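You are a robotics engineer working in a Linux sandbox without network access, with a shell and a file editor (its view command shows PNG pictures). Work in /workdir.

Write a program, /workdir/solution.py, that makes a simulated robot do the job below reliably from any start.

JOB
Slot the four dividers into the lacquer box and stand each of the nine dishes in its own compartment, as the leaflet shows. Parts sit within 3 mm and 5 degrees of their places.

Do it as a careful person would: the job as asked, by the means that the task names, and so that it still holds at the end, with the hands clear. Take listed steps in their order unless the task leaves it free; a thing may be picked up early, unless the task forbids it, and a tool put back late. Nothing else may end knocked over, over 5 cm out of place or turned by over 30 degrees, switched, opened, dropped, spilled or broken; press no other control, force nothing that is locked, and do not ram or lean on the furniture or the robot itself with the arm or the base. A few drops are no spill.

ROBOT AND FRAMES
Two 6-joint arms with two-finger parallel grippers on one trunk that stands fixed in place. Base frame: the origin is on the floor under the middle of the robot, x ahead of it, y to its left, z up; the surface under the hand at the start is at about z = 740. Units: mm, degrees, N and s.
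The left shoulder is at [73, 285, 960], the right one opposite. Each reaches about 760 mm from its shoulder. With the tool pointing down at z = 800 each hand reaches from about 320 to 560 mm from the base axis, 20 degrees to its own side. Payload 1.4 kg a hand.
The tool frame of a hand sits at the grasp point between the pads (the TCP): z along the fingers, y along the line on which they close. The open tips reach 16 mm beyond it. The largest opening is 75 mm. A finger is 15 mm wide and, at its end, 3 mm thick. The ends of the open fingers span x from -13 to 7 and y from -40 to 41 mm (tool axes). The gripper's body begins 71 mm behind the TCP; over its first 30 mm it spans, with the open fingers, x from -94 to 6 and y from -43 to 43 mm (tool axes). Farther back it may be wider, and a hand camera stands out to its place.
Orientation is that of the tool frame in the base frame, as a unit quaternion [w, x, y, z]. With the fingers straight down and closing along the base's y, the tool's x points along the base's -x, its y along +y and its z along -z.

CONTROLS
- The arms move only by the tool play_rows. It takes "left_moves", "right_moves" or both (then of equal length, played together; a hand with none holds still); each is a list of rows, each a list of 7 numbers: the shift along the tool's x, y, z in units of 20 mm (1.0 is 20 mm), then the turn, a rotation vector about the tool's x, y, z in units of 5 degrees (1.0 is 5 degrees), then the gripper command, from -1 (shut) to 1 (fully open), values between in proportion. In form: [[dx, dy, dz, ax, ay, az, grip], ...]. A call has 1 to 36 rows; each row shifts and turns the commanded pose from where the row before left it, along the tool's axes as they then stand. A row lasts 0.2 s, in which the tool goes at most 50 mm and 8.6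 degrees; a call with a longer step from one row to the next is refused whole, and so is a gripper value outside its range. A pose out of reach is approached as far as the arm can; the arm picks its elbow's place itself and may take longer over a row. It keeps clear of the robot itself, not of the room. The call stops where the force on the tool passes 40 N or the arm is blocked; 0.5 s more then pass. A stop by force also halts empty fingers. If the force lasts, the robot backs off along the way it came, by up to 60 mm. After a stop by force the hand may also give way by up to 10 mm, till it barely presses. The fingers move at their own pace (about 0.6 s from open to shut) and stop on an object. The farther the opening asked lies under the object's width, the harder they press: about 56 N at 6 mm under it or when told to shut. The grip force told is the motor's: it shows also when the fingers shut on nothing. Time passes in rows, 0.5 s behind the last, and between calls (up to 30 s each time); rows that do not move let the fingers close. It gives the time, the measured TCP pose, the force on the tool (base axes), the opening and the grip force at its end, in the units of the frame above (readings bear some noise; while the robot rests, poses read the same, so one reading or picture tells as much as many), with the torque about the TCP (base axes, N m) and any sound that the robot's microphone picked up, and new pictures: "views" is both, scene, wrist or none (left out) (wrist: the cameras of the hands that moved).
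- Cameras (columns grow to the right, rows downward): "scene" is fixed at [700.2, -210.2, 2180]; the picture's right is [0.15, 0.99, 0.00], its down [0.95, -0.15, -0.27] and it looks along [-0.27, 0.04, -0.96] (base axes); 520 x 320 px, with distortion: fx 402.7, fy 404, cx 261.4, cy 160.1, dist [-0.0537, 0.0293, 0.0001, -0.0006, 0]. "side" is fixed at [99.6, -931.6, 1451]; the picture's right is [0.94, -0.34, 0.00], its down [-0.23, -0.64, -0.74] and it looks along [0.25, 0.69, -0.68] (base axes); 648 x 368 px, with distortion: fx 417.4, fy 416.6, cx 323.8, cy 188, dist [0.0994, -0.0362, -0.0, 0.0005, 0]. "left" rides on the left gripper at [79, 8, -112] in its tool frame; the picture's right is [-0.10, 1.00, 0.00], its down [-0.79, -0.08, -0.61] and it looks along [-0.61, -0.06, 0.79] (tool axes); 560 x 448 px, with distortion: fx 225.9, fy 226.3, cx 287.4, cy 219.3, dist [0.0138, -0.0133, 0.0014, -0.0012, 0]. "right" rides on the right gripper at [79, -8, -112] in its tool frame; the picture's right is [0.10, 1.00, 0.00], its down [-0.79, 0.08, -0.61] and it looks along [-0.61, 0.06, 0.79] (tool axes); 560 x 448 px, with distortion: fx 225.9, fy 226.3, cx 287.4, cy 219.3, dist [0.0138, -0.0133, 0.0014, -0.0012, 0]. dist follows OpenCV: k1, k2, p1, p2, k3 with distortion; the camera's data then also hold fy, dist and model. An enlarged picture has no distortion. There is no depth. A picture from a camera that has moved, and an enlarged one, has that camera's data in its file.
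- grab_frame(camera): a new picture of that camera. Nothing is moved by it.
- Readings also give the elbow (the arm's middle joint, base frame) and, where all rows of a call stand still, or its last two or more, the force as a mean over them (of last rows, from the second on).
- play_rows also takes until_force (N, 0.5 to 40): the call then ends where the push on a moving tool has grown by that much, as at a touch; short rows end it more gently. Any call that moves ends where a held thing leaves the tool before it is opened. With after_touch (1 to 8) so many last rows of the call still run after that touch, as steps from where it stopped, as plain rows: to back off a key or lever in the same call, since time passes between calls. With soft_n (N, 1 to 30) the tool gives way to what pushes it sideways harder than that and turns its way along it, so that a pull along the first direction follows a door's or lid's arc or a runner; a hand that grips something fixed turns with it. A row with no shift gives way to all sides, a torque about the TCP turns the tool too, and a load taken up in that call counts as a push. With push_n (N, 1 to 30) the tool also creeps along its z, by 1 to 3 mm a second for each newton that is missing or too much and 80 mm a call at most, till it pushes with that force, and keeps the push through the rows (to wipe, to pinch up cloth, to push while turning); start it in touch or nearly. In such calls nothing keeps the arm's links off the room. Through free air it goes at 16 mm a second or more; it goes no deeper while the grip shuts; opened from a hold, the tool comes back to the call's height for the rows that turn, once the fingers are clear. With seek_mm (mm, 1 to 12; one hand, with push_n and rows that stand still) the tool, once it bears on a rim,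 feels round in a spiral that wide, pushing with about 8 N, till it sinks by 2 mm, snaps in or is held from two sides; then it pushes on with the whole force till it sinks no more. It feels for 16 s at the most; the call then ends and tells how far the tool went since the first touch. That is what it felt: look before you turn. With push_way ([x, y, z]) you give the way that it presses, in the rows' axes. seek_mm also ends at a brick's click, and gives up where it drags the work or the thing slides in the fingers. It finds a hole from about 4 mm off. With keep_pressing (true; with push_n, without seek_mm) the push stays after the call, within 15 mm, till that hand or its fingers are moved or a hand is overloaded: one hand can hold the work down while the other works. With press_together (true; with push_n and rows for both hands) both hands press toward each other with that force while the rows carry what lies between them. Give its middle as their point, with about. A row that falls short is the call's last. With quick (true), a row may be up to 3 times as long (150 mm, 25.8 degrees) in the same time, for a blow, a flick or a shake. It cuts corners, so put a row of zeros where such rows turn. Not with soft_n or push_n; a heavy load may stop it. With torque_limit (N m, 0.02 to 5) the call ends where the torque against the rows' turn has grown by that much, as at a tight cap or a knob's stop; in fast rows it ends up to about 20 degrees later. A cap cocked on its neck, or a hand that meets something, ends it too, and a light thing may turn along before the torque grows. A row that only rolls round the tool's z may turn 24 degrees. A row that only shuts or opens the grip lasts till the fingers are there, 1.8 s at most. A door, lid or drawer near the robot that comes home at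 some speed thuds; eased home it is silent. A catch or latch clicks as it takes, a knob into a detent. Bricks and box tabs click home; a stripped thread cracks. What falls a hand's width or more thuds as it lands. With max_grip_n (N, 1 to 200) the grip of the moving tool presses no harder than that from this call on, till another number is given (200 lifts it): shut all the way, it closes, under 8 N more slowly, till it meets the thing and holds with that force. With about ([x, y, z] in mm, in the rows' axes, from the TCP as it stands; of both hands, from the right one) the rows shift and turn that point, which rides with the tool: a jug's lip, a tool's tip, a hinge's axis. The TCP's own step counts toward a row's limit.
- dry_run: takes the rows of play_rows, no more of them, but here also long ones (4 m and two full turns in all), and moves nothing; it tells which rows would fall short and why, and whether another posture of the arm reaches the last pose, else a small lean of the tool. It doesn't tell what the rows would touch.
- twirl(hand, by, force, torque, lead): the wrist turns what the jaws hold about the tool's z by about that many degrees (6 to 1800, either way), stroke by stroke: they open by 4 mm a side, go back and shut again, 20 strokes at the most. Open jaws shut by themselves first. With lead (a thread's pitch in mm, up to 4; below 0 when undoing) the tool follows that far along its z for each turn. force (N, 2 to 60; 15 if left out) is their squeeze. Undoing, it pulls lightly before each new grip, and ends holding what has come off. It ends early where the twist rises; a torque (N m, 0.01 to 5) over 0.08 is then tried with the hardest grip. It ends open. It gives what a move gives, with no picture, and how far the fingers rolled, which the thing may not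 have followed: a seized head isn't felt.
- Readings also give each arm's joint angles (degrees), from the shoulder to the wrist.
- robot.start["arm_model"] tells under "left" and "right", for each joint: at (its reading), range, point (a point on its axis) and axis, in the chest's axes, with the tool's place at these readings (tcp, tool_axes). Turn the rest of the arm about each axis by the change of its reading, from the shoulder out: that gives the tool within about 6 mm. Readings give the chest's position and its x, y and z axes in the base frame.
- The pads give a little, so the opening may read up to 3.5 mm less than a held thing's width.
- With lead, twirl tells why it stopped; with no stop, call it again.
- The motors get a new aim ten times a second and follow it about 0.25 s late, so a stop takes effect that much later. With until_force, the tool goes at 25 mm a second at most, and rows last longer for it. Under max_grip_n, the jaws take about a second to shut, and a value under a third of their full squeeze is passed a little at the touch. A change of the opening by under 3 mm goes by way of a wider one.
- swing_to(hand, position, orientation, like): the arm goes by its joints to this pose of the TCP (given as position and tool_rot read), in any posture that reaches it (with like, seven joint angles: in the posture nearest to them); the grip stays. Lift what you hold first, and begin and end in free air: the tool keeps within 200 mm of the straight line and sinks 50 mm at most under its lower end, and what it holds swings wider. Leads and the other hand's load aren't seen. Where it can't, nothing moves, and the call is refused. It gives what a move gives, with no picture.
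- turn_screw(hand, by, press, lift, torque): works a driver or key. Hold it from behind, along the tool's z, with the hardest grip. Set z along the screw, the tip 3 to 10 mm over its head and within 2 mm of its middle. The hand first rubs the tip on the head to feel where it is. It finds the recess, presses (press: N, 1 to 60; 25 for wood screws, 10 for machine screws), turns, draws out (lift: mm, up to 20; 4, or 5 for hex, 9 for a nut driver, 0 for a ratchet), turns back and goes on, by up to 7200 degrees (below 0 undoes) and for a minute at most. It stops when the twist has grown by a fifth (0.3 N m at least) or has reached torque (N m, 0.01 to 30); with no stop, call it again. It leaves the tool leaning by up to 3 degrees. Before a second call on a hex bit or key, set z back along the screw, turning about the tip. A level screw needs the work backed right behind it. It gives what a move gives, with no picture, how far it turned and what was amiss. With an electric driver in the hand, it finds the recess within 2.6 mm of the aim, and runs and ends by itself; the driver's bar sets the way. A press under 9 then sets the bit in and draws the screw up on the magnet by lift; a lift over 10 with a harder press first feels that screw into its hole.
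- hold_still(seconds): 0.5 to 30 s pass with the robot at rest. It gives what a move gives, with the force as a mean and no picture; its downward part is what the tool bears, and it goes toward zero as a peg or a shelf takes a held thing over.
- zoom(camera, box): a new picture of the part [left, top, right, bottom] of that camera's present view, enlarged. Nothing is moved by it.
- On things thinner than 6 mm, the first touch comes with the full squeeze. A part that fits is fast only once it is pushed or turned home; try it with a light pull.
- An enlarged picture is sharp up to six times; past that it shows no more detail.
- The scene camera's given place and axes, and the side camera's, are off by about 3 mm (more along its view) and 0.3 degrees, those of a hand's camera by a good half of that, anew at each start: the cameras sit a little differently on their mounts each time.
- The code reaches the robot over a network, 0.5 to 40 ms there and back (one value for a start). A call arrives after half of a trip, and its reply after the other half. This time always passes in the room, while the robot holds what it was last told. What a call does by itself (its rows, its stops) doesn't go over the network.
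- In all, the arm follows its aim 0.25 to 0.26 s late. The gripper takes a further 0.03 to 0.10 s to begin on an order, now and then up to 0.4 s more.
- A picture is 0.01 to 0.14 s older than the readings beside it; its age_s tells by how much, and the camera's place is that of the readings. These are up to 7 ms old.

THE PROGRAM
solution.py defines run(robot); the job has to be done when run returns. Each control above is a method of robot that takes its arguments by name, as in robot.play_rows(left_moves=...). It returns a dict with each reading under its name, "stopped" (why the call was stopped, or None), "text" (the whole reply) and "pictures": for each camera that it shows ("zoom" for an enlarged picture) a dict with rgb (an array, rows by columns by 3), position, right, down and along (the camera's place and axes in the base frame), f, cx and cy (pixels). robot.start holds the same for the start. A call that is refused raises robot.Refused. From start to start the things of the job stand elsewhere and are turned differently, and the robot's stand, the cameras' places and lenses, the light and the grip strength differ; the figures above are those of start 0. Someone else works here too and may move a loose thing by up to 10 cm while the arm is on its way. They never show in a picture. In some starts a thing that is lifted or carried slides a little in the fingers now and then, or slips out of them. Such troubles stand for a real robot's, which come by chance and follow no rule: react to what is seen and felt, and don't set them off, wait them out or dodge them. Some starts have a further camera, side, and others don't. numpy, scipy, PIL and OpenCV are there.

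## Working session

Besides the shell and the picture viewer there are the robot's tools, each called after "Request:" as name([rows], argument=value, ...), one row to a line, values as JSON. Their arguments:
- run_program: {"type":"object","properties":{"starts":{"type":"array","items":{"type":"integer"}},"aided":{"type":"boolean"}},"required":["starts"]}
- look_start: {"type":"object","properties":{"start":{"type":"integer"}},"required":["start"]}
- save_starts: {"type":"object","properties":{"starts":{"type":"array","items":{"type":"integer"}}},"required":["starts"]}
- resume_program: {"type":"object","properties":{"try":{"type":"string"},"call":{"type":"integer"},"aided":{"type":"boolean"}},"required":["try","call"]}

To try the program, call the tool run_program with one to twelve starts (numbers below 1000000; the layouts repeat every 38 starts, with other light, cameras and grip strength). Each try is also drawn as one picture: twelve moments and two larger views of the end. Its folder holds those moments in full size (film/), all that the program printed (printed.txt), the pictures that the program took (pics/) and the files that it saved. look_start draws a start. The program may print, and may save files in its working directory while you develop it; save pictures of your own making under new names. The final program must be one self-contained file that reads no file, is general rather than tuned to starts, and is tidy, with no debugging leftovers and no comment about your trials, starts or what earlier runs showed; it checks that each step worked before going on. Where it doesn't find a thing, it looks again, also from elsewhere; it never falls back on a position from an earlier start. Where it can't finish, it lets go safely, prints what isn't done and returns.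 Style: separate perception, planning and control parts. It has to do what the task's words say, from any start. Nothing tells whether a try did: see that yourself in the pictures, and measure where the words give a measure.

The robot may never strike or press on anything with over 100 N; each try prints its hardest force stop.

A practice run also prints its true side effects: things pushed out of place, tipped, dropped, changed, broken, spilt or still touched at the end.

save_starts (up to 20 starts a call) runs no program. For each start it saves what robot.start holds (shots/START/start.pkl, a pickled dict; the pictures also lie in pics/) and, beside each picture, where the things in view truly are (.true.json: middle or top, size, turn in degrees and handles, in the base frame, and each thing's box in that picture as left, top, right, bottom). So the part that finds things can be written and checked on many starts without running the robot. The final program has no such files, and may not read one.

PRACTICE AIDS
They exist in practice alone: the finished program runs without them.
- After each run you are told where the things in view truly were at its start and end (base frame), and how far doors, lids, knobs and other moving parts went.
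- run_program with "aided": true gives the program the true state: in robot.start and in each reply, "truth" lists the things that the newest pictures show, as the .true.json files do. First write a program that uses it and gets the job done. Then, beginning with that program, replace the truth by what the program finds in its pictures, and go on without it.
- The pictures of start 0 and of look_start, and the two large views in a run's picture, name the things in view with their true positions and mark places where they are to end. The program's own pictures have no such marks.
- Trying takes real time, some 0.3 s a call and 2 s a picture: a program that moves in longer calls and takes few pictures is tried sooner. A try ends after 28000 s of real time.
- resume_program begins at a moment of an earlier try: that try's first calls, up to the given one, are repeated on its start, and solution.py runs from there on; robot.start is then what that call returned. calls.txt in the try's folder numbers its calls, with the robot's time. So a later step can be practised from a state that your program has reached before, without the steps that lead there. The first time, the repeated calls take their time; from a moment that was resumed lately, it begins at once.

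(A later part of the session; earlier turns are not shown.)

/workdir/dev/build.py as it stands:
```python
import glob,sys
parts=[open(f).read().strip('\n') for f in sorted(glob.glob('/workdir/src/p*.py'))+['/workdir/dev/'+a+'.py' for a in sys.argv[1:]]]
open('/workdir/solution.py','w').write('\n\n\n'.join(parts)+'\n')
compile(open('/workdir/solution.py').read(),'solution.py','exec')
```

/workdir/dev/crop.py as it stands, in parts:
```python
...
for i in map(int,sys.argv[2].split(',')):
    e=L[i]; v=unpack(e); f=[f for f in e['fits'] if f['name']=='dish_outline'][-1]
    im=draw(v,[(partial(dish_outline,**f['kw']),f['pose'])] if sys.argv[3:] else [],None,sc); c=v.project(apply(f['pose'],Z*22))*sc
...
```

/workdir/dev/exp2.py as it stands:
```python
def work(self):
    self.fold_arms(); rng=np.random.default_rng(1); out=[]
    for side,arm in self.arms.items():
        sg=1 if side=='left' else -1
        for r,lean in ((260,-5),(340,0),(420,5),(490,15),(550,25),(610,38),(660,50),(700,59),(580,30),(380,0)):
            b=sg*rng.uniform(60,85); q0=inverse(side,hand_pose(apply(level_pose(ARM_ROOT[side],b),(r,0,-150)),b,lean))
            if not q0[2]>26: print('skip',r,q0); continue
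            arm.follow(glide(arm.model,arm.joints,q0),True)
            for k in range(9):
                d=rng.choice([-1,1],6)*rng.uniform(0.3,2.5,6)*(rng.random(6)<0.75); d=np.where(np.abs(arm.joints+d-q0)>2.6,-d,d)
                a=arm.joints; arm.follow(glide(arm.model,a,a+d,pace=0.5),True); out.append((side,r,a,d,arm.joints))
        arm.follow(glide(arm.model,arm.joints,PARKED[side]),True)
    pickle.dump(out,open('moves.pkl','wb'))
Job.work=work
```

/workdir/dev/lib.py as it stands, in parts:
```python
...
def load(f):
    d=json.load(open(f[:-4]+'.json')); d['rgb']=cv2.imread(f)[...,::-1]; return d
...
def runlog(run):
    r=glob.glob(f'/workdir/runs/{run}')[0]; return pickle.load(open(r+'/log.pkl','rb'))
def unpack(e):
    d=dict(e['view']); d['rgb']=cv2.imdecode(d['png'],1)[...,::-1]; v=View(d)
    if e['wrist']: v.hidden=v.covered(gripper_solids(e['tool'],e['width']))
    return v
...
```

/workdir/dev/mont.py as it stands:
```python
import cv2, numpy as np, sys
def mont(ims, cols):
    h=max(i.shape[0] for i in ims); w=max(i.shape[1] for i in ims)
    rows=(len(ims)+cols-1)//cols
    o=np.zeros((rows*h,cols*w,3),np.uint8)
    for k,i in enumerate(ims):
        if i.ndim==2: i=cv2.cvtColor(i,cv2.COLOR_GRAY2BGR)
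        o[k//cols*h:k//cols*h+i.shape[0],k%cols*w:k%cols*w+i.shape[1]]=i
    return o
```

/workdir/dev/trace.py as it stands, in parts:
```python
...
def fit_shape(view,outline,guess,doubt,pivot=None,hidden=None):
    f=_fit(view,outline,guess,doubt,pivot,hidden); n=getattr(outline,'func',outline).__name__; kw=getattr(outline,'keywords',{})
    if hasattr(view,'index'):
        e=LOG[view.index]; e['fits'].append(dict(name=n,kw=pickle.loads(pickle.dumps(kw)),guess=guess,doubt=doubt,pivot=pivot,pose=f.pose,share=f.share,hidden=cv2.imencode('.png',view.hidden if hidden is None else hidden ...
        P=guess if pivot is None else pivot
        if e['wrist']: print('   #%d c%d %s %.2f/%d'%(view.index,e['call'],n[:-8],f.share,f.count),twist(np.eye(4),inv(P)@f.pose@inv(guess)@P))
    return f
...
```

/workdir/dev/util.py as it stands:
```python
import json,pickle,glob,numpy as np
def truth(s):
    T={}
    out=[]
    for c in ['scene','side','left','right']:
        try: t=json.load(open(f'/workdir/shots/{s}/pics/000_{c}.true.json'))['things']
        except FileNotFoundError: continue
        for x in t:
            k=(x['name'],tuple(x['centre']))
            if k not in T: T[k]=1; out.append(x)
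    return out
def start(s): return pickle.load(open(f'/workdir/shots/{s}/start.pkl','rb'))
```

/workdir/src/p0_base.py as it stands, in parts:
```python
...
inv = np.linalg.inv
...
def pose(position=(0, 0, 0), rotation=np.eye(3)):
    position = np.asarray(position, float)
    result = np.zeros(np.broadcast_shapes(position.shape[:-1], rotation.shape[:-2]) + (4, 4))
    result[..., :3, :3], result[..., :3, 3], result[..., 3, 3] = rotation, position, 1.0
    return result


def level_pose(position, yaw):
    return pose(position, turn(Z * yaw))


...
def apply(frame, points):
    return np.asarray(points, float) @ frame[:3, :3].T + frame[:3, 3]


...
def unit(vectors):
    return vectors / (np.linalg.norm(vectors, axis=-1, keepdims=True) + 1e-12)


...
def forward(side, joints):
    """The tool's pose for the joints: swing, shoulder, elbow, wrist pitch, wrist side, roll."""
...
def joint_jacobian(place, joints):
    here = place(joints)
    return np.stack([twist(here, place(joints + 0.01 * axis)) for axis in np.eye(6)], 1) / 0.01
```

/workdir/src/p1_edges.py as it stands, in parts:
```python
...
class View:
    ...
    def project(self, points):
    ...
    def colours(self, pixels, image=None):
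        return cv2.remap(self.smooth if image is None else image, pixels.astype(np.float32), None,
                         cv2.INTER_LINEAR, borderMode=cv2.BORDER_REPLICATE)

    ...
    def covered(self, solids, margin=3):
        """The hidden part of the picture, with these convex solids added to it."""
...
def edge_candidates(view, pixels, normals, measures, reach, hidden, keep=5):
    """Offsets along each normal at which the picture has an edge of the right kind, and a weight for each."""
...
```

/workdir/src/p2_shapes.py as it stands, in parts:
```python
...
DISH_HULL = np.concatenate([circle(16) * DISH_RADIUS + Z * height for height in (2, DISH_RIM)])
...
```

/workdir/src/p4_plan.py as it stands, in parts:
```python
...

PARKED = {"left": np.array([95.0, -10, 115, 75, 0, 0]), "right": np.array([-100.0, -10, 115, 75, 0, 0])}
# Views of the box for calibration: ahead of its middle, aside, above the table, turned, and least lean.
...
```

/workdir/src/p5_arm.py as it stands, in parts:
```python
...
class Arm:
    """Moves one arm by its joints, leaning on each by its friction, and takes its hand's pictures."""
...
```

Request:
run_program(starts=[3,7,12], aided=true)

```text
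start 3: the program ran to its end; ended at 290 s after 128 calls; force stops 0; side effects: none; picture: runs/015_start3/film.png
truly, at the start (base frame, mm): lacquer box middle [415.0, 1.0, 755.0], turned -87.0 degrees; plain divider middle [465.0, 310.0, 755.0], turned 0.0 degrees; black divider middle [465.0, 360.0, 755.0], turned 0.0 degrees; plain divider middle [465.0, 210.0, 755.0], turned 0.0 degrees; black divider middle [465.0, 260.0, 755.0], turned 0.0 degrees; black bean dish middle [563.0, -436.0, 760.0], turned 100.0 degrees; egg roll dish middle [732.0, -266.0, 760.0], turned -129.0 degrees; kelp roll dish middle [348.0, -274.0, 764.0], turned -16.0 degrees; fish cake dish middle [553.0, -290.0, 764.0], turned -40.0 degrees; prawn dish middle [348.0, -192.0, 764.0], turned 58.0 degrees; chestnut dish middle [476.0, -448.0, 760.0], turned 53.0 degrees; lotus root dish middle [463.0, -248.0, 764.0], turned -166.0 degrees; salmon roe dish middle [595.0, -40.0, 760.0], turned 117.0 degrees; carrot dish middle [363.0, -480.0, 760.0], turned 106.0 degrees; serving tray middle [448.0, -274.0, 746.0], turned -90.0 degrees; divider tray middle [465.0, 285.0, 746.0], turned -90.0 degrees
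truly, at the end (base frame, mm): lacquer box middle [415.0, 1.0, 755.0], turned -87.0 degrees; plain divider middle [465.0, 310.0, 755.0], turned 0.0 degrees; black divider middle [465.0, 360.0, 755.0], turned 0.0 degrees; plain divider middle [465.0, 210.0, 755.0], turned 0.0 degrees; black divider middle [465.0, 260.0, 755.0], turned 0.0 degrees; black bean dish middle [563.0, -436.0, 760.0], turned 100.0 degrees; egg roll dish middle [732.0, -266.0, 760.0], turned -129.0 degrees; kelp roll dish middle [348.0, -274.0, 764.0], turned -16.0 degrees; fish cake dish middle [553.0, -290.0, 764.0], turned -40.0 degrees; prawn dish middle [348.0, -192.0, 764.0], turned 58.0 degrees; chestnut dish middle [476.0, -448.0, 760.0], turned 53.0 degrees; lotus root dish middle [463.0, -248.0, 764.0], turned -166.0 degrees; salmon roe dish middle [595.0, -40.0, 760.0], turned 117.0 degrees; carrot dish middle [363.0, -480.0, 760.0], turned 106.0 degrees

start 7: the program ran to its end; ended at 280 s after 127 calls; force stops 0; side effects: none; picture: runs/015_start7/film.png
truly, at the start (base frame, mm): lacquer box middle [416.0, 3.0, 755.0], turned -88.0 degrees; plain divider middle [454.0, 321.0, 755.0], turned 0.0 degrees; black divider middle [454.0, 371.0, 755.0], turned 0.0 degrees; plain divider middle [455.0, 221.0, 755.0], turned 0.0 degrees; black divider middle [454.0, 271.0, 755.0], turned 0.0 degrees; black bean dish middle [452.0, -322.0, 764.0], turned 3.0 degrees; egg roll dish middle [787.0, -362.0, 760.0], turned -42.0 degrees; kelp roll dish middle [391.0, -210.0, 764.0], turned 16.0 degrees; fish cake dish middle [551.0, -350.0, 764.0], turned 88.0 degrees; prawn dish middle [593.0, -108.0, 760.0], turned -22.0 degrees; chestnut dish middle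 [565.0, -275.0, 764.0], turned 95.0 degrees; lotus root dish middle [374.0, -306.0, 764.0], turned -126.0 degrees; salmon roe dish middle [460.0, -473.0, 760.0], turned 70.0 degrees; carrot dish middle [329.0, -463.0, 760.0], turned 112.0 degrees; divider tray middle [454.0, 296.0, 746.0], turned -90.0 degrees; serving tray middle [465.0, -275.0, 746.0], turned -90.0 degrees
truly, at the end (base frame, mm): lacquer box middle [416.0, 3.0, 755.0], turned -88.0 degrees; plain divider middle [454.0, 321.0, 755.0], turned 0.0 degrees; black divider middle [454.0, 371.0, 755.0], turned 0.0 degrees; plain divider middle [455.0, 221.0, 755.0], turned 0.0 degrees; black divider middle [454.0, 271.0, 755.0], turned 0.0 degrees; black bean dish middle [452.0, -322.0, 764.0], turned 3.0 degrees; egg roll dish middle [787.0, -362.0, 760.0], turned -42.0 degrees; kelp roll dish middle [391.0, -210.0, 764.0], turned 16.0 degrees; fish cake dish middle [551.0, -350.0, 764.0], turned 88.0 degrees; prawn dish middle [593.0, -108.0, 760.0], turned -22.0 degrees; chestnut dish middle [565.0, -275.0, 764.0], turned 95.0 degrees; lotus root dish middle [374.0, -306.0, 764.0], turned -126.0 degrees; salmon roe dish middle [460.0, -473.0, 760.0], turned 70.0 degrees; carrot dish middle [329.0, -463.0, 760.0], turned 112.0 degrees

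start 12: the program ran to its end; ended at 281 s after 128 calls; force stops 0; side effects: none; picture: runs/015_start12/film.png
truly, at the start (base frame, mm): lacquer box middle [446.0, -6.0, 755.0], turned -91.0 degrees; plain divider middle [515.0, 310.0, 755.0], turned 0.0 degrees; black divider middle [515.0, 360.0, 755.0], turned 0.0 degrees; plain divider middle [515.0, 210.0, 755.0], turned 0.0 degrees; black divider middle [515.0, 260.0, 755.0], turned 0.0 degrees; black bean dish middle [571.0, -478.0, 760.0], turned -38.0 degrees; egg roll dish middle [428.0, -196.0, 764.0], turned -23.0 degrees; kelp roll dish middle [383.0, -280.0, 764.0], turned 99.0 degrees; fish cake dish middle [801.0, -270.0, 760.0], turned -99.0 degrees; prawn dish middle [523.0, -372.0, 764.0], turned 43.0 degrees; chestnut dish middle [550.0, -285.0, 764.0], turned 125.0 degrees; lotus root dish middle [428.0, -363.0, 764.0], turned -112.0 degrees; salmon roe dish middle [515.0, -193.0, 764.0], turned 169.0 degrees; carrot dish middle [636.0, -2.0, 760.0], turned -89.0 degrees; divider tray middle [515.0, 285.0, 746.0], turned -90.0 degrees; serving tray middle [515.0, -275.0, 746.0], turned -90.0 degrees
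truly, at the end (base frame, mm): lacquer box middle [446.0, -6.0, 755.0], turned -91.0 degrees; plain divider middle [515.0, 310.0, 755.0], turned 0.0 degrees; black divider middle [515.0, 360.0, 755.0], turned 0.0 degrees; plain divider middle [515.0, 210.0, 755.0], turned 0.0 degrees; black divider middle [515.0, 260.0, 755.0], turned 0.0 degrees; black bean dish middle [571.0, -478.0, 760.0], turned -38.0 degrees; egg roll dish middle [428.0, -196.0, 764.0], turned -23.0 degrees; kelp roll dish middle [383.0, -280.0, 764.0], turned 99.0 degrees; fish cake dish middle [801.0, -270.0, 760.0], turned -99.0 degrees; prawn dish middle [523.0, -372.0, 764.0], turned 43.0 degrees; chestnut dish middle [550.0, -285.0, 764.0], turned 125.0 degrees; lotus root dish middle [428.0, -363.0, 764.0], turned -112.0 degrees; salmon roe dish middle [515.0, -193.0, 764.0], turned 169.0 degrees; carrot dish middle [636.0, -2.0, 760.0], turned -89.0 degrees
```

```bash
cd /workdir; grep -hE "skip|Trouble" runs/015_*/printed.txt | cut -c1-330 | sort | uniq -c; cd dev; cat > t12.py <<'E'
from lib import *
for s in (3,7,12):
    D=pickle.load(open(f'../runs/015_start{s}/moves.pkl','rb'))
    for side in ('right','left'):
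        R=[x for x in D if x[0]==side]; r=np.array([x[1] for x in R]); a,d,q=(np.array([x[i] for x in R]) for i in (2,3,4))
        w=np.sign(d); lag=a+d+w*Arm.FRICTION-q; u=(r-420)/200
        print(s,side,len(R))
        for j in range(6):
            m=w[:,j]!=0; A=np.column_stack([w[:,j],w[:,j]*u,1+0*u,u,w[:,j]*(np.abs(d[:,j])-1.4)])[m]; c=np.linalg.lstsq(A,lag[m,j],rcond=None)[0]; e=lag[m,j]-A@c
            print('  J%d F,F/r,D,D/r,F/len'%(j+1),c,'sd %.2f'%e.std(),'still: mean %.2f sd %.2f'%(lag[~m,j].mean(),lag[~m,j].std()))
E
python3 t12.py
```

```text
      3     raise Trouble(f"the {self.side} arm was stopped: {reply['stopped'] or short[0]}")
      1 <run_path>.Trouble: the left arm was stopped: stopped in row 7 (left hand): the arm was blocked (forearm on something outside); the commanded pose is now the measured one
      2 <run_path>.Trouble: the left arm was stopped: stopped in row 8 (left hand): the arm was blocked (forearm on something outside); the commanded pose is now the measured oneTraceback (most recent call last):
  File "/workdir/dev/t12.py", line 3, in <module>
    D=pickle.load(open(f'../runs/015_start{s}/moves.pkl','rb'))
                  ~~~~^^^^^^^^^^^^^^^^^^^^^^^^^^^^^^^^^^^^^^^^
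FileNotFoundError: [Errno 2] No such file or directory: '../runs/015_start3/moves.pkl'
```

```bash
cd /workdir; ls runs/015_start3/film | tail -4; python3 -c "
import cv2; im=cv2.imread('runs/015_start3/film.png'); print(im.shape); cv2.imwrite('dev/a.png',im[im.shape[0]//2:])"
```

```text
08_174s.png
09_218s.png
10_260s.png
11_290s.png
(1000, 1280, 3)
```

View /workdir/dev/a.png

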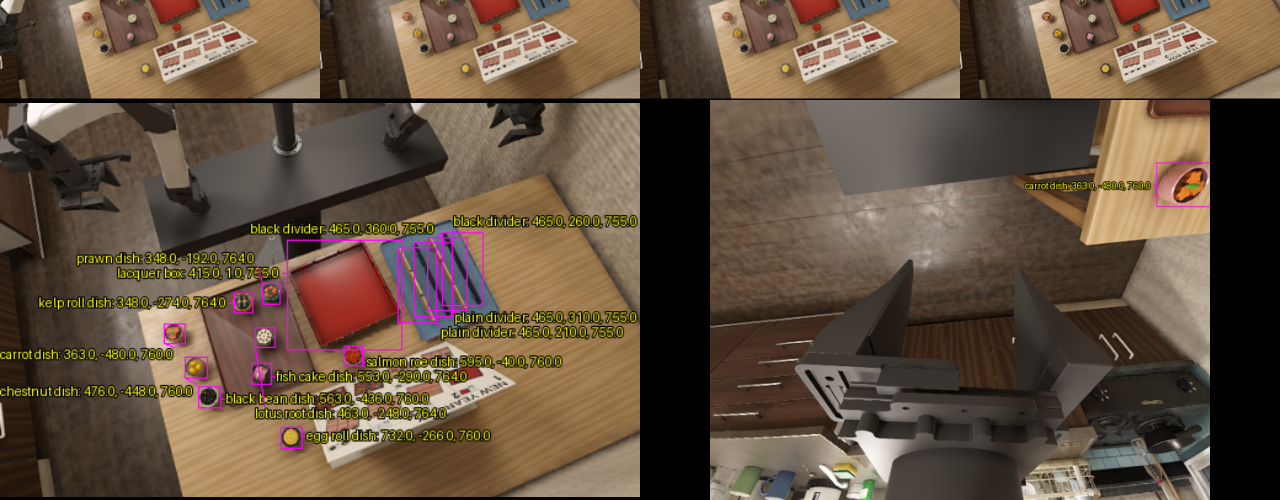

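```bash
cd /workdir; sed -i 's/"left": np.array(\[95.0/"left": np.array([55.0/' src/p4_plan.py
sed -i 's/b=sg\*rng.uniform(60,85)/b=rng.uniform(12,22) if sg>0 else -rng.uniform(40,70)/' dev/exp2.py; python3 dev/build.py trace exp2
```

```text
(no output)
```

Request:
run_program(starts=[3,7,12], aided=true)

```text
start 3: the program ran to its end; ended at 459 s after 208 calls; force stops 0; side effects: none; picture: runs/016_start3/film.png
truly, at the start (base frame, mm): lacquer box middle [415.0, 1.0, 755.0], turned -87.0 degrees; plain divider middle [465.0, 310.0, 755.0], turned 0.0 degrees; black divider middle [465.0, 360.0, 755.0], turned 0.0 degrees; plain divider middle [465.0, 210.0, 755.0], turned 0.0 degrees; black divider middle [465.0, 260.0, 755.0], turned 0.0 degrees; black bean dish middle [563.0, -436.0, 760.0], turned 100.0 degrees; egg roll dish middle [732.0, -266.0, 760.0], turned -129.0 degrees; kelp roll dish middle [348.0, -274.0, 764.0], turned -16.0 degrees; fish cake dish middle [553.0, -290.0, 764.0], turned -40.0 degrees; prawn dish middle [348.0, -192.0, 764.0], turned 58.0 degrees; chestnut dish middle [476.0, -448.0, 760.0], turned 53.0 degrees; lotus root dish middle [463.0, -248.0, 764.0], turned -166.0 degrees; salmon roe dish middle [595.0, -40.0, 760.0], turned 117.0 degrees; carrot dish middle [363.0, -480.0, 760.0], turned 106.0 degrees; serving tray middle [448.0, -274.0, 746.0], turned -90.0 degrees; divider tray middle [465.0, 285.0, 746.0], turned -90.0 degrees
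truly, at the end (base frame, mm): lacquer box middle [415.0, 1.0, 755.0], turned -87.0 degrees; plain divider middle [465.0, 310.0, 755.0], turned 0.0 degrees; black divider middle [465.0, 360.0, 755.0], turned 0.0 degrees; plain divider middle [465.0, 210.0, 755.0], turned 0.0 degrees; black divider middle [465.0, 260.0, 755.0], turned 0.0 degrees; black bean dish middle [563.0, -436.0, 760.0], turned 100.0 degrees; egg roll dish middle [732.0, -266.0, 760.0], turned -129.0 degrees; kelp roll dish middle [348.0, -274.0, 764.0], turned -16.0 degrees; fish cake dish middle [553.0, -290.0, 764.0], turned -40.0 degrees; prawn dish middle [348.0, -192.0, 764.0], turned 58.0 degrees; chestnut dish middle [476.0, -448.0, 760.0], turned 53.0 degrees; lotus root dish middle [463.0, -248.0, 764.0], turned -166.0 degrees; salmon roe dish middle [595.0, -40.0, 760.0], turned 117.0 degrees; carrot dish middle [363.0, -480.0, 760.0], turned 106.0 degrees; divider tray middle [465.0, 285.0, 746.0], turned -90.0 degrees

start 7: the program ran to its end; ended at 453 s after 207 calls; force stops 0; side effects: none; picture: runs/016_start7/film.png
truly, at the start (base frame, mm): lacquer box middle [416.0, 3.0, 755.0], turned -88.0 degrees; plain divider middle [454.0, 321.0, 755.0], turned 0.0 degrees; black divider middle [454.0, 371.0, 755.0], turned 0.0 degrees; plain divider middle [455.0, 221.0, 755.0], turned 0.0 degrees; black divider middle [454.0, 271.0, 755.0], turned 0.0 degrees; black bean dish middle [452.0, -322.0, 764.0], turned 3.0 degrees; egg roll dish middle [787.0, -362.0, 760.0], turned -42.0 degrees; kelp roll dish middle [391.0, -210.0, 764.0], turned 16.0 degrees; fish cake dish middle [551.0, -350.0, 764.0], turned 88.0 degrees; prawn dish middle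 [593.0, -108.0, 760.0], turned -22.0 degrees; chestnut dish middle [565.0, -275.0, 764.0], turned 95.0 degrees; lotus root dish middle [374.0, -306.0, 764.0], turned -126.0 degrees; salmon roe dish middle [460.0, -473.0, 760.0], turned 70.0 degrees; carrot dish middle [329.0, -463.0, 760.0], turned 112.0 degrees; divider tray middle [454.0, 296.0, 746.0], turned -90.0 degrees; serving tray middle [465.0, -275.0, 746.0], turned -90.0 degrees
truly, at the end (base frame, mm): lacquer box middle [416.0, 3.0, 755.0], turned -88.0 degrees; plain divider middle [454.0, 321.0, 755.0], turned 0.0 degrees; black divider middle [454.0, 371.0, 755.0], turned 0.0 degrees; plain divider middle [455.0, 221.0, 755.0], turned 0.0 degrees; black divider middle [454.0, 271.0, 755.0], turned 0.0 degrees; black bean dish middle [452.0, -322.0, 764.0], turned 3.0 degrees; egg roll dish middle [787.0, -362.0, 760.0], turned -42.0 degrees; kelp roll dish middle [391.0, -210.0, 764.0], turned 16.0 degrees; fish cake dish middle [551.0, -350.0, 764.0], turned 88.0 degrees; prawn dish middle [593.0, -108.0, 760.0], turned -22.0 degrees; chestnut dish middle [565.0, -275.0, 764.0], turned 95.0 degrees; lotus root dish middle [374.0, -306.0, 764.0], turned -126.0 degrees; salmon roe dish middle [460.0, -473.0, 760.0], turned 70.0 degrees; carrot dish middle [329.0, -463.0, 760.0], turned 112.0 degrees; divider tray middle [454.0, 296.0, 746.0], turned -90.0 degrees

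start 12: the program ran to its end; ended at 452 s after 207 calls; force stops 0; side effects: none; picture: runs/016_start12/film.png
truly, at the start (base frame, mm): lacquer box middle [446.0, -6.0, 755.0], turned -91.0 degrees; plain divider middle [515.0, 310.0, 755.0], turned 0.0 degrees; black divider middle [515.0, 360.0, 755.0], turned 0.0 degrees; plain divider middle [515.0, 210.0, 755.0], turned 0.0 degrees; black divider middle [515.0, 260.0, 755.0], turned 0.0 degrees; black bean dish middle [571.0, -478.0, 760.0], turned -38.0 degrees; egg roll dish middle [428.0, -196.0, 764.0], turned -23.0 degrees; kelp roll dish middle [383.0, -280.0, 764.0], turned 99.0 degrees; fish cake dish middle [801.0, -270.0, 760.0], turned -99.0 degrees; prawn dish middle [523.0, -372.0, 764.0], turned 43.0 degrees; chestnut dish middle [550.0, -285.0, 764.0], turned 125.0 degrees; lotus root dish middle [428.0, -363.0, 764.0], turned -112.0 degrees; salmon roe dish middle [515.0, -193.0, 764.0], turned 169.0 degrees; carrot dish middle [636.0, -2.0, 760.0], turned -89.0 degrees; divider tray middle [515.0, 285.0, 746.0], turned -90.0 degrees; serving tray middle [515.0, -275.0, 746.0], turned -90.0 degrees
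truly, at the end (base frame, mm): lacquer box middle [446.0, -6.0, 755.0], turned -91.0 degrees; plain divider middle [515.0, 310.0, 755.0], turned 0.0 degrees; black divider middle [515.0, 360.0, 755.0], turned 0.0 degrees; plain divider middle [515.0, 210.0, 755.0], turned 0.0 degrees; black divider middle [515.0, 260.0, 755.0], turned 0.0 degrees; black bean dish middle [571.0, -478.0, 760.0], turned -38.0 degrees; egg roll dish middle [428.0, -196.0, 764.0], turned -23.0 degrees; kelp roll dish middle [383.0, -280.0, 764.0], turned 99.0 degrees; fish cake dish middle [801.0, -270.0, 760.0], turned -99.0 degrees; prawn dish middle [523.0, -372.0, 764.0], turned 43.0 degrees; chestnut dish middle [550.0, -285.0, 764.0], turned 125.0 degrees; lotus root dish middle [428.0, -363.0, 764.0], turned -112.0 degrees; salmon roe dish middle [515.0, -193.0, 764.0], turned 169.0 degrees; carrot dish middle [636.0, -2.0, 760.0], turned -89.0 degrees
```

```bash
cd /workdir/dev; sed -i 's/015_/016_/' t12.py; python3 t12.py
```

```text
3 right 90
  J1 F,F/r,D,D/r,F/len [ 0.4   0.01 -0.07 -0.03  0.01] sd 0.10 still: mean -0.03 sd 0.07
  J2 F,F/r,D,D/r,F/len [ 0.91  0.23 -0.16  0.1   0.07] sd 0.21 still: mean -0.01 sd 0.04
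  J3 F,F/r,D,D/r,F/len [ 0.46  0.02 -0.15 -0.29  0.06] sd 0.33 still: mean -0.23 sd 0.44
  J4 F,F/r,D,D/r,F/len [ 0.45 -0.03  0.06  0.2   0.16] sd 0.32 still: mean 0.05 sd 0.17
  J5 F,F/r,D,D/r,F/len [ 0.57  0.02 -0.12 -0.03  0.01] sd 0.11 still: mean -0.01 sd 0.06
  J6 F,F/r,D,D/r,F/len [0.47 0.   0.14 0.04 0.03] sd 0.13 still: mean 0.04 sd 0.05
3 left 90
  J1 F,F/r,D,D/r,F/len [ 0.41 -0.01 -0.08  0.01  0.01] sd 0.10 still: mean -0.04 sd 0.06
  J2 F,F/r,D,D/r,F/len [ 0.88  0.15 -0.28  0.02  0.09] sd 0.26 still: mean 0.00 sd 0.11
  J3 F,F/r,D,D/r,F/len [ 0.6   0.    0.01 -0.1   0.04] sd 0.36 still: mean -0.08 sd 0.26
  J4 F,F/r,D,D/r,F/len [0.44 0.02 0.09 0.04 0.04] sd 0.28 still: mean 0.10 sd 0.20
  J5 F,F/r,D,D/r,F/len [ 0.55  0.02 -0.06 -0.05  0.01] sd 0.11 still: mean -0.01 sd 0.06
  J6 F,F/r,D,D/r,F/len [ 0.39  0.02 -0.02 -0.01 -0.01] sd 0.10 still: mean -0.01 sd 0.06
7 right 90
  J1 F,F/r,D,D/r,F/len [ 0.39 -0.01 -0.05 -0.05 -0.01] sd 0.09 still: mean -0.05 sd 0.07
  J2 F,F/r,D,D/r,F/len [ 0.99  0.12 -0.09  0.11  0.05] sd 0.23 still: mean -0.00 sd 0.06
  J3 F,F/r,D,D/r,F/len [ 0.43 -0.02 -0.3  -0.23 -0.03] sd 0.35 still: mean -0.31 sd 0.36
  J4 F,F/r,D,D/r,F/len [ 0.44 -0.06  0.    0.11  0.  ] sd 0.24 still: mean 0.08 sd 0.20
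  J5 F,F/r,D,D/r,F/len [ 0.57  0.01 -0.22  0.03  0.08] sd 0.11 still: mean -0.06 sd 0.10
  J6 F,F/r,D,D/r,F/len [0.45 0.01 0.16 0.02 0.04] sd 0.11 still: mean 0.08 sd 0.07
7 left 90
  J1 F,F/r,D,D/r,F/len [ 0.35  0.    0.14  0.   -0.03] sd 0.09 still: mean 0.08 sd 0.06
  J2 F,F/r,D,D/r,F/len [ 0.91  0.2  -0.34  0.02  0.04] sd 0.24 still: mean -0.02 sd 0.05
  J3 F,F/r,D,D/r,F/len [ 0.44  0.08  0.03 -0.06  0.01] sd 0.33 still: mean 0.07 sd 0.32
  J4 F,F/r,D,D/r,F/len [ 0.36 -0.02 -0.03 -0.08  0.04] sd 0.30 still: mean -0.03 sd 0.22
  J5 F,F/r,D,D/r,F/len [ 0.47  0.01 -0.1   0.01  0.  ] sd 0.11 still: mean -0.05 sd 0.07
  J6 F,F/r,D,D/r,F/len [ 0.44  0.02 -0.02  0.05  0.07] sd 0.10 still: mean -0.01 sd 0.04
12 right 90
  J1 F,F/r,D,D/r,F/len [ 0.4   0.02  0.09 -0.06  0.02] sd 0.08 still: mean 0.02 sd 0.07
  J2 F,F/r,D,D/r,F/len [ 0.93  0.13 -0.3  -0.09  0.05] sd 0.23 still: mean -0.01 sd 0.06
  J3 F,F/r,D,D/r,F/len [ 0.46 -0.01  0.16  0.08  0.07] sd 0.34 still: mean 0.12 sd 0.28
  J4 F,F/r,D,D/r,F/len [ 0.46 -0.03 -0.25 -0.03  0.08] sd 0.23 still: mean -0.26 sd 0.22
  J5 F,F/r,D,D/r,F/len [ 0.56 -0.04  0.06 -0.04  0.04] sd 0.14 still: mean 0.02 sd 0.08
  J6 F,F/r,D,D/r,F/len [ 0.47 -0.   -0.15  0.08  0.01] sd 0.13 still: mean -0.02 sd 0.05
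12 left 90
  J1 F,F/r,D,D/r,F/len [ 0.38  0.01 -0.02  0.01 -0.02] sd 0.10 still: mean 0.01 sd 0.07
  J2 F,F/r,D,D/r,F/len [ 0.97  0.18 -0.22 -0.    0.04] sd 0.21 still: mean -0.01 sd 0.05
  J3 F,F/r,D,D/r,F/len [ 0.5   0.    0.13 -0.1  -0.02] sd 0.35 still: mean 0.08 sd 0.22
  J4 F,F/r,D,D/r,F/len [ 0.48 -0.04 -0.37 -0.    0.13] sd 0.25 still: mean -0.24 sd 0.15
  J5 F,F/r,D,D/r,F/len [ 0.43 -0.03  0.04 -0.03  0.02] sd 0.10 still: mean 0.01 sd 0.07
  J6 F,F/r,D,D/r,F/len [ 0.41 -0.    0.08 -0.05  0.  ] sd 0.11 still: mean 0.03 sd 0.07
```

```bash
cd /workdir/dev; cat > t13.py <<'E'
from lib import *
rows=[]
for s in (3,7,12):
    D=pickle.load(open(f'../runs/016_start{s}/moves.pkl','rb'))
    for side in ('right','left'):
        R=[x for x in D if x[0]==side]; r=np.array([x[1] for x in R]); a,d,q=(np.array([x[i] for x in R]) for i in (2,3,4))
        w=np.sign(d); lag=a+d+w*Arm.FRICTION-q; rows.append((r,a,d,w,lag,np.full(len(r),len(rows))))
r,a,d,w,lag,g=(np.concatenate(x) for x in zip(*rows)); u=(r-420)/200
res=np.full(lag.shape,np.nan)
for j in range(6):
    m=w[:,j]!=0; G=np.eye(6)[g]
    A=np.column_stack([w,d,w[:,j]*u,G,G*u[:,None]])[m]; c=np.linalg.lstsq(A,lag[m,j],rcond=None)[0]; e=lag[m,j]-A@c; res[m,j]=e
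    print('J%d w'%(j+1),c[:6],'d',c[6:12],'sd %.2f'%e.std(),'by r',np.array([e[r[m]==k].std() for k in sorted(set(r))]))
import numpy.ma as ma
print(ma.corrcoef(ma.masked_invalid(res).T).data)
for i in range(36,54): print(r[i],a[i,1:4],d[i,1:4],lag[i,1:4]-w[i,1:4]*Arm.FRICTION[1:4])
E
python3 t13.py
```

```text
J1 w [ 0.39  0.    0.    0.03 -0.   -0.01] d [-0.   -0.    0.   -0.02  0.    0.  ] sd 0.10 by r [0.12 0.09 0.11 0.1  0.09 0.07 0.1  0.08 0.1  0.07]
J2 w [ 0.04  0.85 -0.01 -0.03  0.01  0.01] d [-0.03  0.06  0.    0.04 -0.01 -0.01] sd 0.23 by r [0.17 0.15 0.21 0.19 0.28 0.21 0.24 0.29 0.25 0.24]
J3 w [ 0.01  0.1   0.45  0.08 -0.    0.01] d [ 0.01 -0.09  0.02 -0.07 -0.    0.  ] sd 0.35 by r [0.19 0.22 0.29 0.33 0.34 0.35 0.41 0.41 0.3  0.39]
J4 w [ 0.05 -0.13 -0.04  0.32 -0.02  0.03] d [-0.03  0.08  0.    0.08  0.02 -0.01] sd 0.27 by r [0.21 0.17 0.27 0.22 0.27 0.26 0.29 0.33 0.24 0.32]
J5 w [-0.   -0.02  0.   -0.02  0.49  0.02] d [-0.    0.    0.    0.    0.02  0.  ] sd 0.13 by r [0.11 0.11 0.11 0.1  0.1  0.13 0.15 0.17 0.13 0.14]
J6 w [-0.01  0.   -0.   -0.01  0.01  0.4 ] d [ 0.01 -0.01  0.01 -0.   -0.    0.03] sd 0.12 by r [0.14 0.13 0.13 0.1  0.11 0.11 0.12 0.1  0.13 0.09]
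[[ 1.    0.13 -0.05  0.06 -0.39 -0.35]
 [ 0.13  1.   -0.62  0.44 -0.06 -0.03]
 [-0.05 -0.62  1.   -0.73  0.04 -0.01]
 [ 0.06  0.44 -0.73  1.    0.03 -0.04]
 [-0.39 -0.06  0.04  0.03  1.    0.16]
 [-0.35 -0.03 -0.01 -0.04  0.16  1.  ]]
550 [57.56 58.97 38.59] [ 0.51 -2.3   1.96] [ 0.08 -0.31  0.15]
550 [57.98 56.99 40.4 ] [-1.44  0.   -1.45] [-0.17 -0.4   0.37]
550 [56.71 57.39 38.58] [-0.    1.49  0.  ] [-0.04 -0.7   0.18]
550 [56.76 59.58 38.4 ] [ 2.11 -1.04 -0.  ] [ 0.21 -0.44  0.11]
550 [58.65 58.97 38.29] [-1.11 -1.54 -2.29] [-0.36 -0.07  0.39]
550 [57.9  57.51 35.61] [ 1.97 -0.65  0.74] [ 0.57 -0.15  0.14]
550 [59.3  57.01 36.21] [-1.43  2.04  2.5 ] [-0.13 -0.87  0.98]
550 [58.   59.93 37.73] [ 1.26 -0.   -0.  ] [ 0.16 -0.03  0.07]
550 [59.1  59.96 37.66] [-1.1   0.94  1.88] [-0.2  -0.41  0.05]
610 [61.73 55.41 25.29] [ 0.    1.73 -0.  ] [-0.08 -0.28  0.07]
610 [61.81 57.43 25.22] [-2.4  -0.   -0.99] [-0.31 -0.08  0.24]
610 [59.72 57.5  23.99] [ 1.15 -0.    0.47] [ 0.56 -0.99  0.57]
610 [60.31 58.49 23.89] [-0.71 -2.12  2.06] [-0.22 -0.85  0.73]
610 [59.82 57.22 25.22] [-0.   -2.1   0.73] [ 0.01 -0.79  0.12]
610 [59.81 55.92 25.82] [ 0.   -0.   -1.29] [-0.01 -0.    0.12]
610 [59.82 55.92 24.41] [1.02 2.35 0.  ] [-0.06 -0.03  0.01]
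610 [60.91 58.3  24.4 ] [-1.23  0.    0.  ] [-0.65 -0.   -0.  ]
610 [60.32 58.31 24.4 ] [-0.47  0.    2.39] [-0.25 -0.19  0.6 ]
```

```bash
cd /workdir/dev; cat >> t13.py <<'E'
print('---')
E=-lag.copy()
for j in range(6):
    m=w[:,j]!=0; G=np.eye(6)[g]; A=np.column_stack([w[:,j],w[:,j]*u,G,G*u[:,None]])[m]; c=np.linalg.lstsq(A,lag[m,j],rcond=None)[0]; E[m,j]=-(lag[m,j]-A@c)
T=np.array([joint_jacobian(lambda q:forward('left',q*[1,1,1,1,1,1]-[x[0],0,0,0,0,0]),x)@e for x,e in zip(a,E)])
for far in (0,1):
  for k in itertools.product((0,1),repeat=3):
    m=((w[:,1:4]!=0)==k).all(1)&((r>450)==far); print(far,k,m.sum(),np.sqrt((T[m]**2).mean(0))[[0,2,4]])
for k in itertools.product((0,1),repeat=3):
    m=((w[:,[0,4,5]]!=0)==k).all(1); print(k,m.sum(),np.sqrt((T[m]**2).mean(0))[[1,3,5]])
m=(w[:,2]!=0); e=np.where(m,E[:,2],np.nan); print('autocorr',[np.nanmean(e[k:]*e[:-k])/np.nanvar(e) for k in (1,2,3)])
E
python3 t13.py | sed -n '/---/,$p'
```

```text
---
0 (0, 0, 0) 3 [0.43 0.26 0.1 ]
0 (0, 0, 1) 9 [0.58 0.75 0.11]
0 (0, 1, 0) 3 [1.29 0.6  0.18]
0 (0, 1, 1) 27 [1.22 1.29 0.22]
0 (1, 0, 0) 12 [0.43 0.76 0.16]
0 (1, 0, 1) 30 [0.99 0.91 0.27]
0 (1, 1, 0) 36 [1.43 1.   0.25]
0 (1, 1, 1) 96 [1.07 0.96 0.18]
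1 (0, 0, 0) 9 [1.14 1.88 0.16]
1 (0, 0, 1) 15 [1.06 1.06 0.29]
1 (0, 1, 0) 15 [1.46 2.34 0.33]
1 (0, 1, 1) 42 [1.31 1.99 0.26]
1 (1, 0, 0) 9 [1.06 3.   0.38]
1 (1, 0, 1) 60 [1.71 2.83 0.41]
1 (1, 1, 0) 45 [1.3  2.09 0.29]
1 (1, 1, 1) 129 [1.01 1.74 0.25]
(0, 0, 0) 3 [0.44 0.03 0.08]
(0, 0, 1) 33 [0.79 0.09 0.14]
(0, 1, 0) 27 [0.87 0.12 0.09]
(0, 1, 1) 84 [0.74 0.11 0.14]
(1, 0, 0) 30 [0.81 0.06 0.1 ]
(1, 0, 1) 72 [0.71 0.08 0.13]
(1, 1, 0) 93 [0.85 0.12 0.11]
(1, 1, 1) 198 [0.73 0.12 0.12]
autocorr [np.float64(0.1745224250134041), np.float64(0.13384470729852394), np.float64(0.10097648090282847)]
```

```bash
cd /workdir/dev; cat > t14.py <<'E'
from lib import *
L=runlog('014*'); groups={}; gi=0
for i,e in enumerate(L):
    fs=[f for f in e['fits'] if f['name']=='dish_outline']
    if not e['wrist'] or not fs: continue
    if e['held'] is not None: gi+=1; continue
    T={t['name']:t for t in e['truth']}; b=T.get('lacquer box')
    if not b: continue
    B=level_pose([415,1,740],3.3); loc=apply(inv(e['box']),fs[0]['pose'][:3,3])
    if np.abs(loc[:2]).max()>120: continue
    n='black bean dish' if loc[1]>40 else 'egg roll dish'; xy=apply(inv(B),T[n]['centre'])[:2]
    v=unpack(e); hid=v.covered([apply(d,DISH_HULL) for d in e['dishes'].values()])
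    f=fit_shape(v,partial(box_outline,filled=e['filled']),e['box'],[3,3,3,1,1,1],e['tool'],hid)
    if f.share<.85: continue
    v.pose=inv(f.pose)@v.pose; groups.setdefault((gi,n),[]).append((i,v,xy))
G=[g for g in groups.values() if len(g)>1]; print([[x[0] for x in g] for g in G])
def model(p,xy,eye):
    H,rin,R,dH=p; c=np.array([*xy,0]); az=np.arctan2(*(eye-c)[1::-1])+np.radians(np.arange(-120,121,6)); o=np.stack([np.cos(az),np.sin(az),0*az],1); t=np.cross(Z,o)
    return np.concatenate([c+o*rin+Z*H,c+o*R+Z*(H-dH)]),np.concatenate([t,t])
for H0 in (35,37.5):
  x=np.concatenate([[H0,23,25.5,.5]]+[g[0][2] for g in G])
  for it in range(8):
    obs=[]
    for k,g in enumerate(G):
        for i,v,_ in g:
            P,t=model(x[:4],x[4+2*k:6+2*k],v.pose[:3,3]); px=v.project(P); n=unit(v.project(P+.1*t)-px)[:,::-1]*[1,-1]
            off,w=edge_candidates(v,px,n,np.zeros((len(px),3)),3,None); sc=w*np.exp(-.5*(off/1.5)**2); b=sc.argmax(1); r=np.arange(len(b))
            obs.append((k,v,px+n*off[r,b][:,None],n,np.sqrt(sc[r,b])*(sc[r,b]>.15)))
    f=lambda x:np.concatenate([((v.project(model(x[:4],x[4+2*k:6+2*k],v.pose[:3,3])[0])-q)*n).sum(1)*w for k,v,q,n,w in obs])
    s=least_squares(f,x,loss='soft_l1',f_scale=.3); x=s.x
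  print(x[:4],np.sqrt(np.mean(s.fun**2)),np.mean([np.mean(o[4]>0) for o in obs])); print((x[4:].reshape(-1,2)-[g[0][2] for g in G]).T)
E
python3 t14.py
```

```text
[[64, 65, 66], [76, 77, 78, 79], [83, 84, 85, 86], [91, 92, 93], [98, 99, 100, 101], [105, 106, 107], [111, 112, 113, 114], [119, 120, 121], [125, 126, 127, 128], [133, 134, 135], [140, 141, 142, 143]]
[37.28 22.73 26.02  3.28] 0.6499685945590266 0.7320200125078173
[[-0.29  0.87  0.32  0.41 -0.43  0.38  0.25 -0.01  0.38 -0.92 -0.21]
 [-0.36 -0.48  0.12 -0.43  0.04 -0.55 -0.5  -0.56  0.18 -0.2  -0.45]]
[40.09 22.56 25.68  2.84] 0.6938005673769473 0.8130081300813009
[[-1.38 -0.17  0.35 -0.84 -0.02 -0.94 -0.15 -0.93 -0.15  0.62  0.17]
 [-1.12  0.94  0.32  0.31  0.38  1.1   0.07  0.44 -0.54 -0.3  -0.28]]
```

```bash
cd /workdir/dev; cat > t15.py <<'E'
exec(open('t14.py').read().split('def model')[0])
V={i:(v,xy) for g in G for i,v,xy in g}; ims=[]
def unroll(v,c,R):
    eye=v.pose[:3,3]; az=np.arctan2(*(eye-c)[1::-1])+np.radians(np.arange(-100,100,.5)); h=np.arange(50,-4,-.1)
    P=c+np.stack(np.broadcast_arrays(R*np.cos(az),R*np.sin(az),h[:,None]),-1); return v.colours(v.project(P),v.rgb)
def plane(v,c):
    d=unit((c-v.pose[:3,3])*[1,1,0]); u=np.arange(-32,32,.1); h=np.arange(50,-4,-.1)
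    return v.colours(v.project(c+np.cross(d,Z)*u[:,None]+Z*h[:,None,None]),v.rgb)
def fin(im,t,grid=False):
    im=np.ascontiguousarray((255*(im[...,::-1]/255)**.7).astype(np.uint8))
    for h in range(0,50,5): cv2.line(im,(0,500-10*h),(25,500-10*h),(0,255,0)); cv2.line(im,(195,500-10*h),(205,500-10*h),(0,255,0)); cv2.putText(im,str(h),(27,504-10*h),0,.4,(0,255,0))
    if grid:
        for u in range(-30,31,5): im[::8,320+10*u]=(0,255,0)
    cv2.putText(im,t,(60,15),0,.5,(255,255,255)); return im
a=[]
for i in (64,66,93,76):
    v,xy=V[i]; a.append(fin(unroll(v,np.array([*xy,7]),25.3),str(i))); print(i,v.pose[:3,3]-[*xy,7])
v,xy=V[76]; b=[fin(plane(v,np.array([*xy,7])),'76',1)]
e=L[72]; v=unpack(e); c=[f for f in e['fits']][0]['pose'][:3,3]; b.append(fin(plane(v,c),'72',1)); print(v.pose[:3,3]-c)
b=np.hstack(b); cv2.imwrite('a.png',np.vstack([np.hstack(a),np.pad(b,((0,0),(0,320),(0,0)))]))
E
python3 t15.py
```

```text
[[64, 65, 66], [76, 77, 78, 79], [83, 84, 85, 86], [91, 92, 93], [98, 99, 100, 101], [105, 106, 107], [111, 112, 113, 114], [119, 120, 121], [125, 126, 127, 128], [133, 134, 135], [140, 141, 142, 143]]
64 [-76.01 -97.94 100.75]
66 [-84.32 -50.25 131.2 ]
93 [-78.43  85.7  114.58]
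76 [-121.02  -67.15   46.29]
[-129.66  -56.67   45.82]
```

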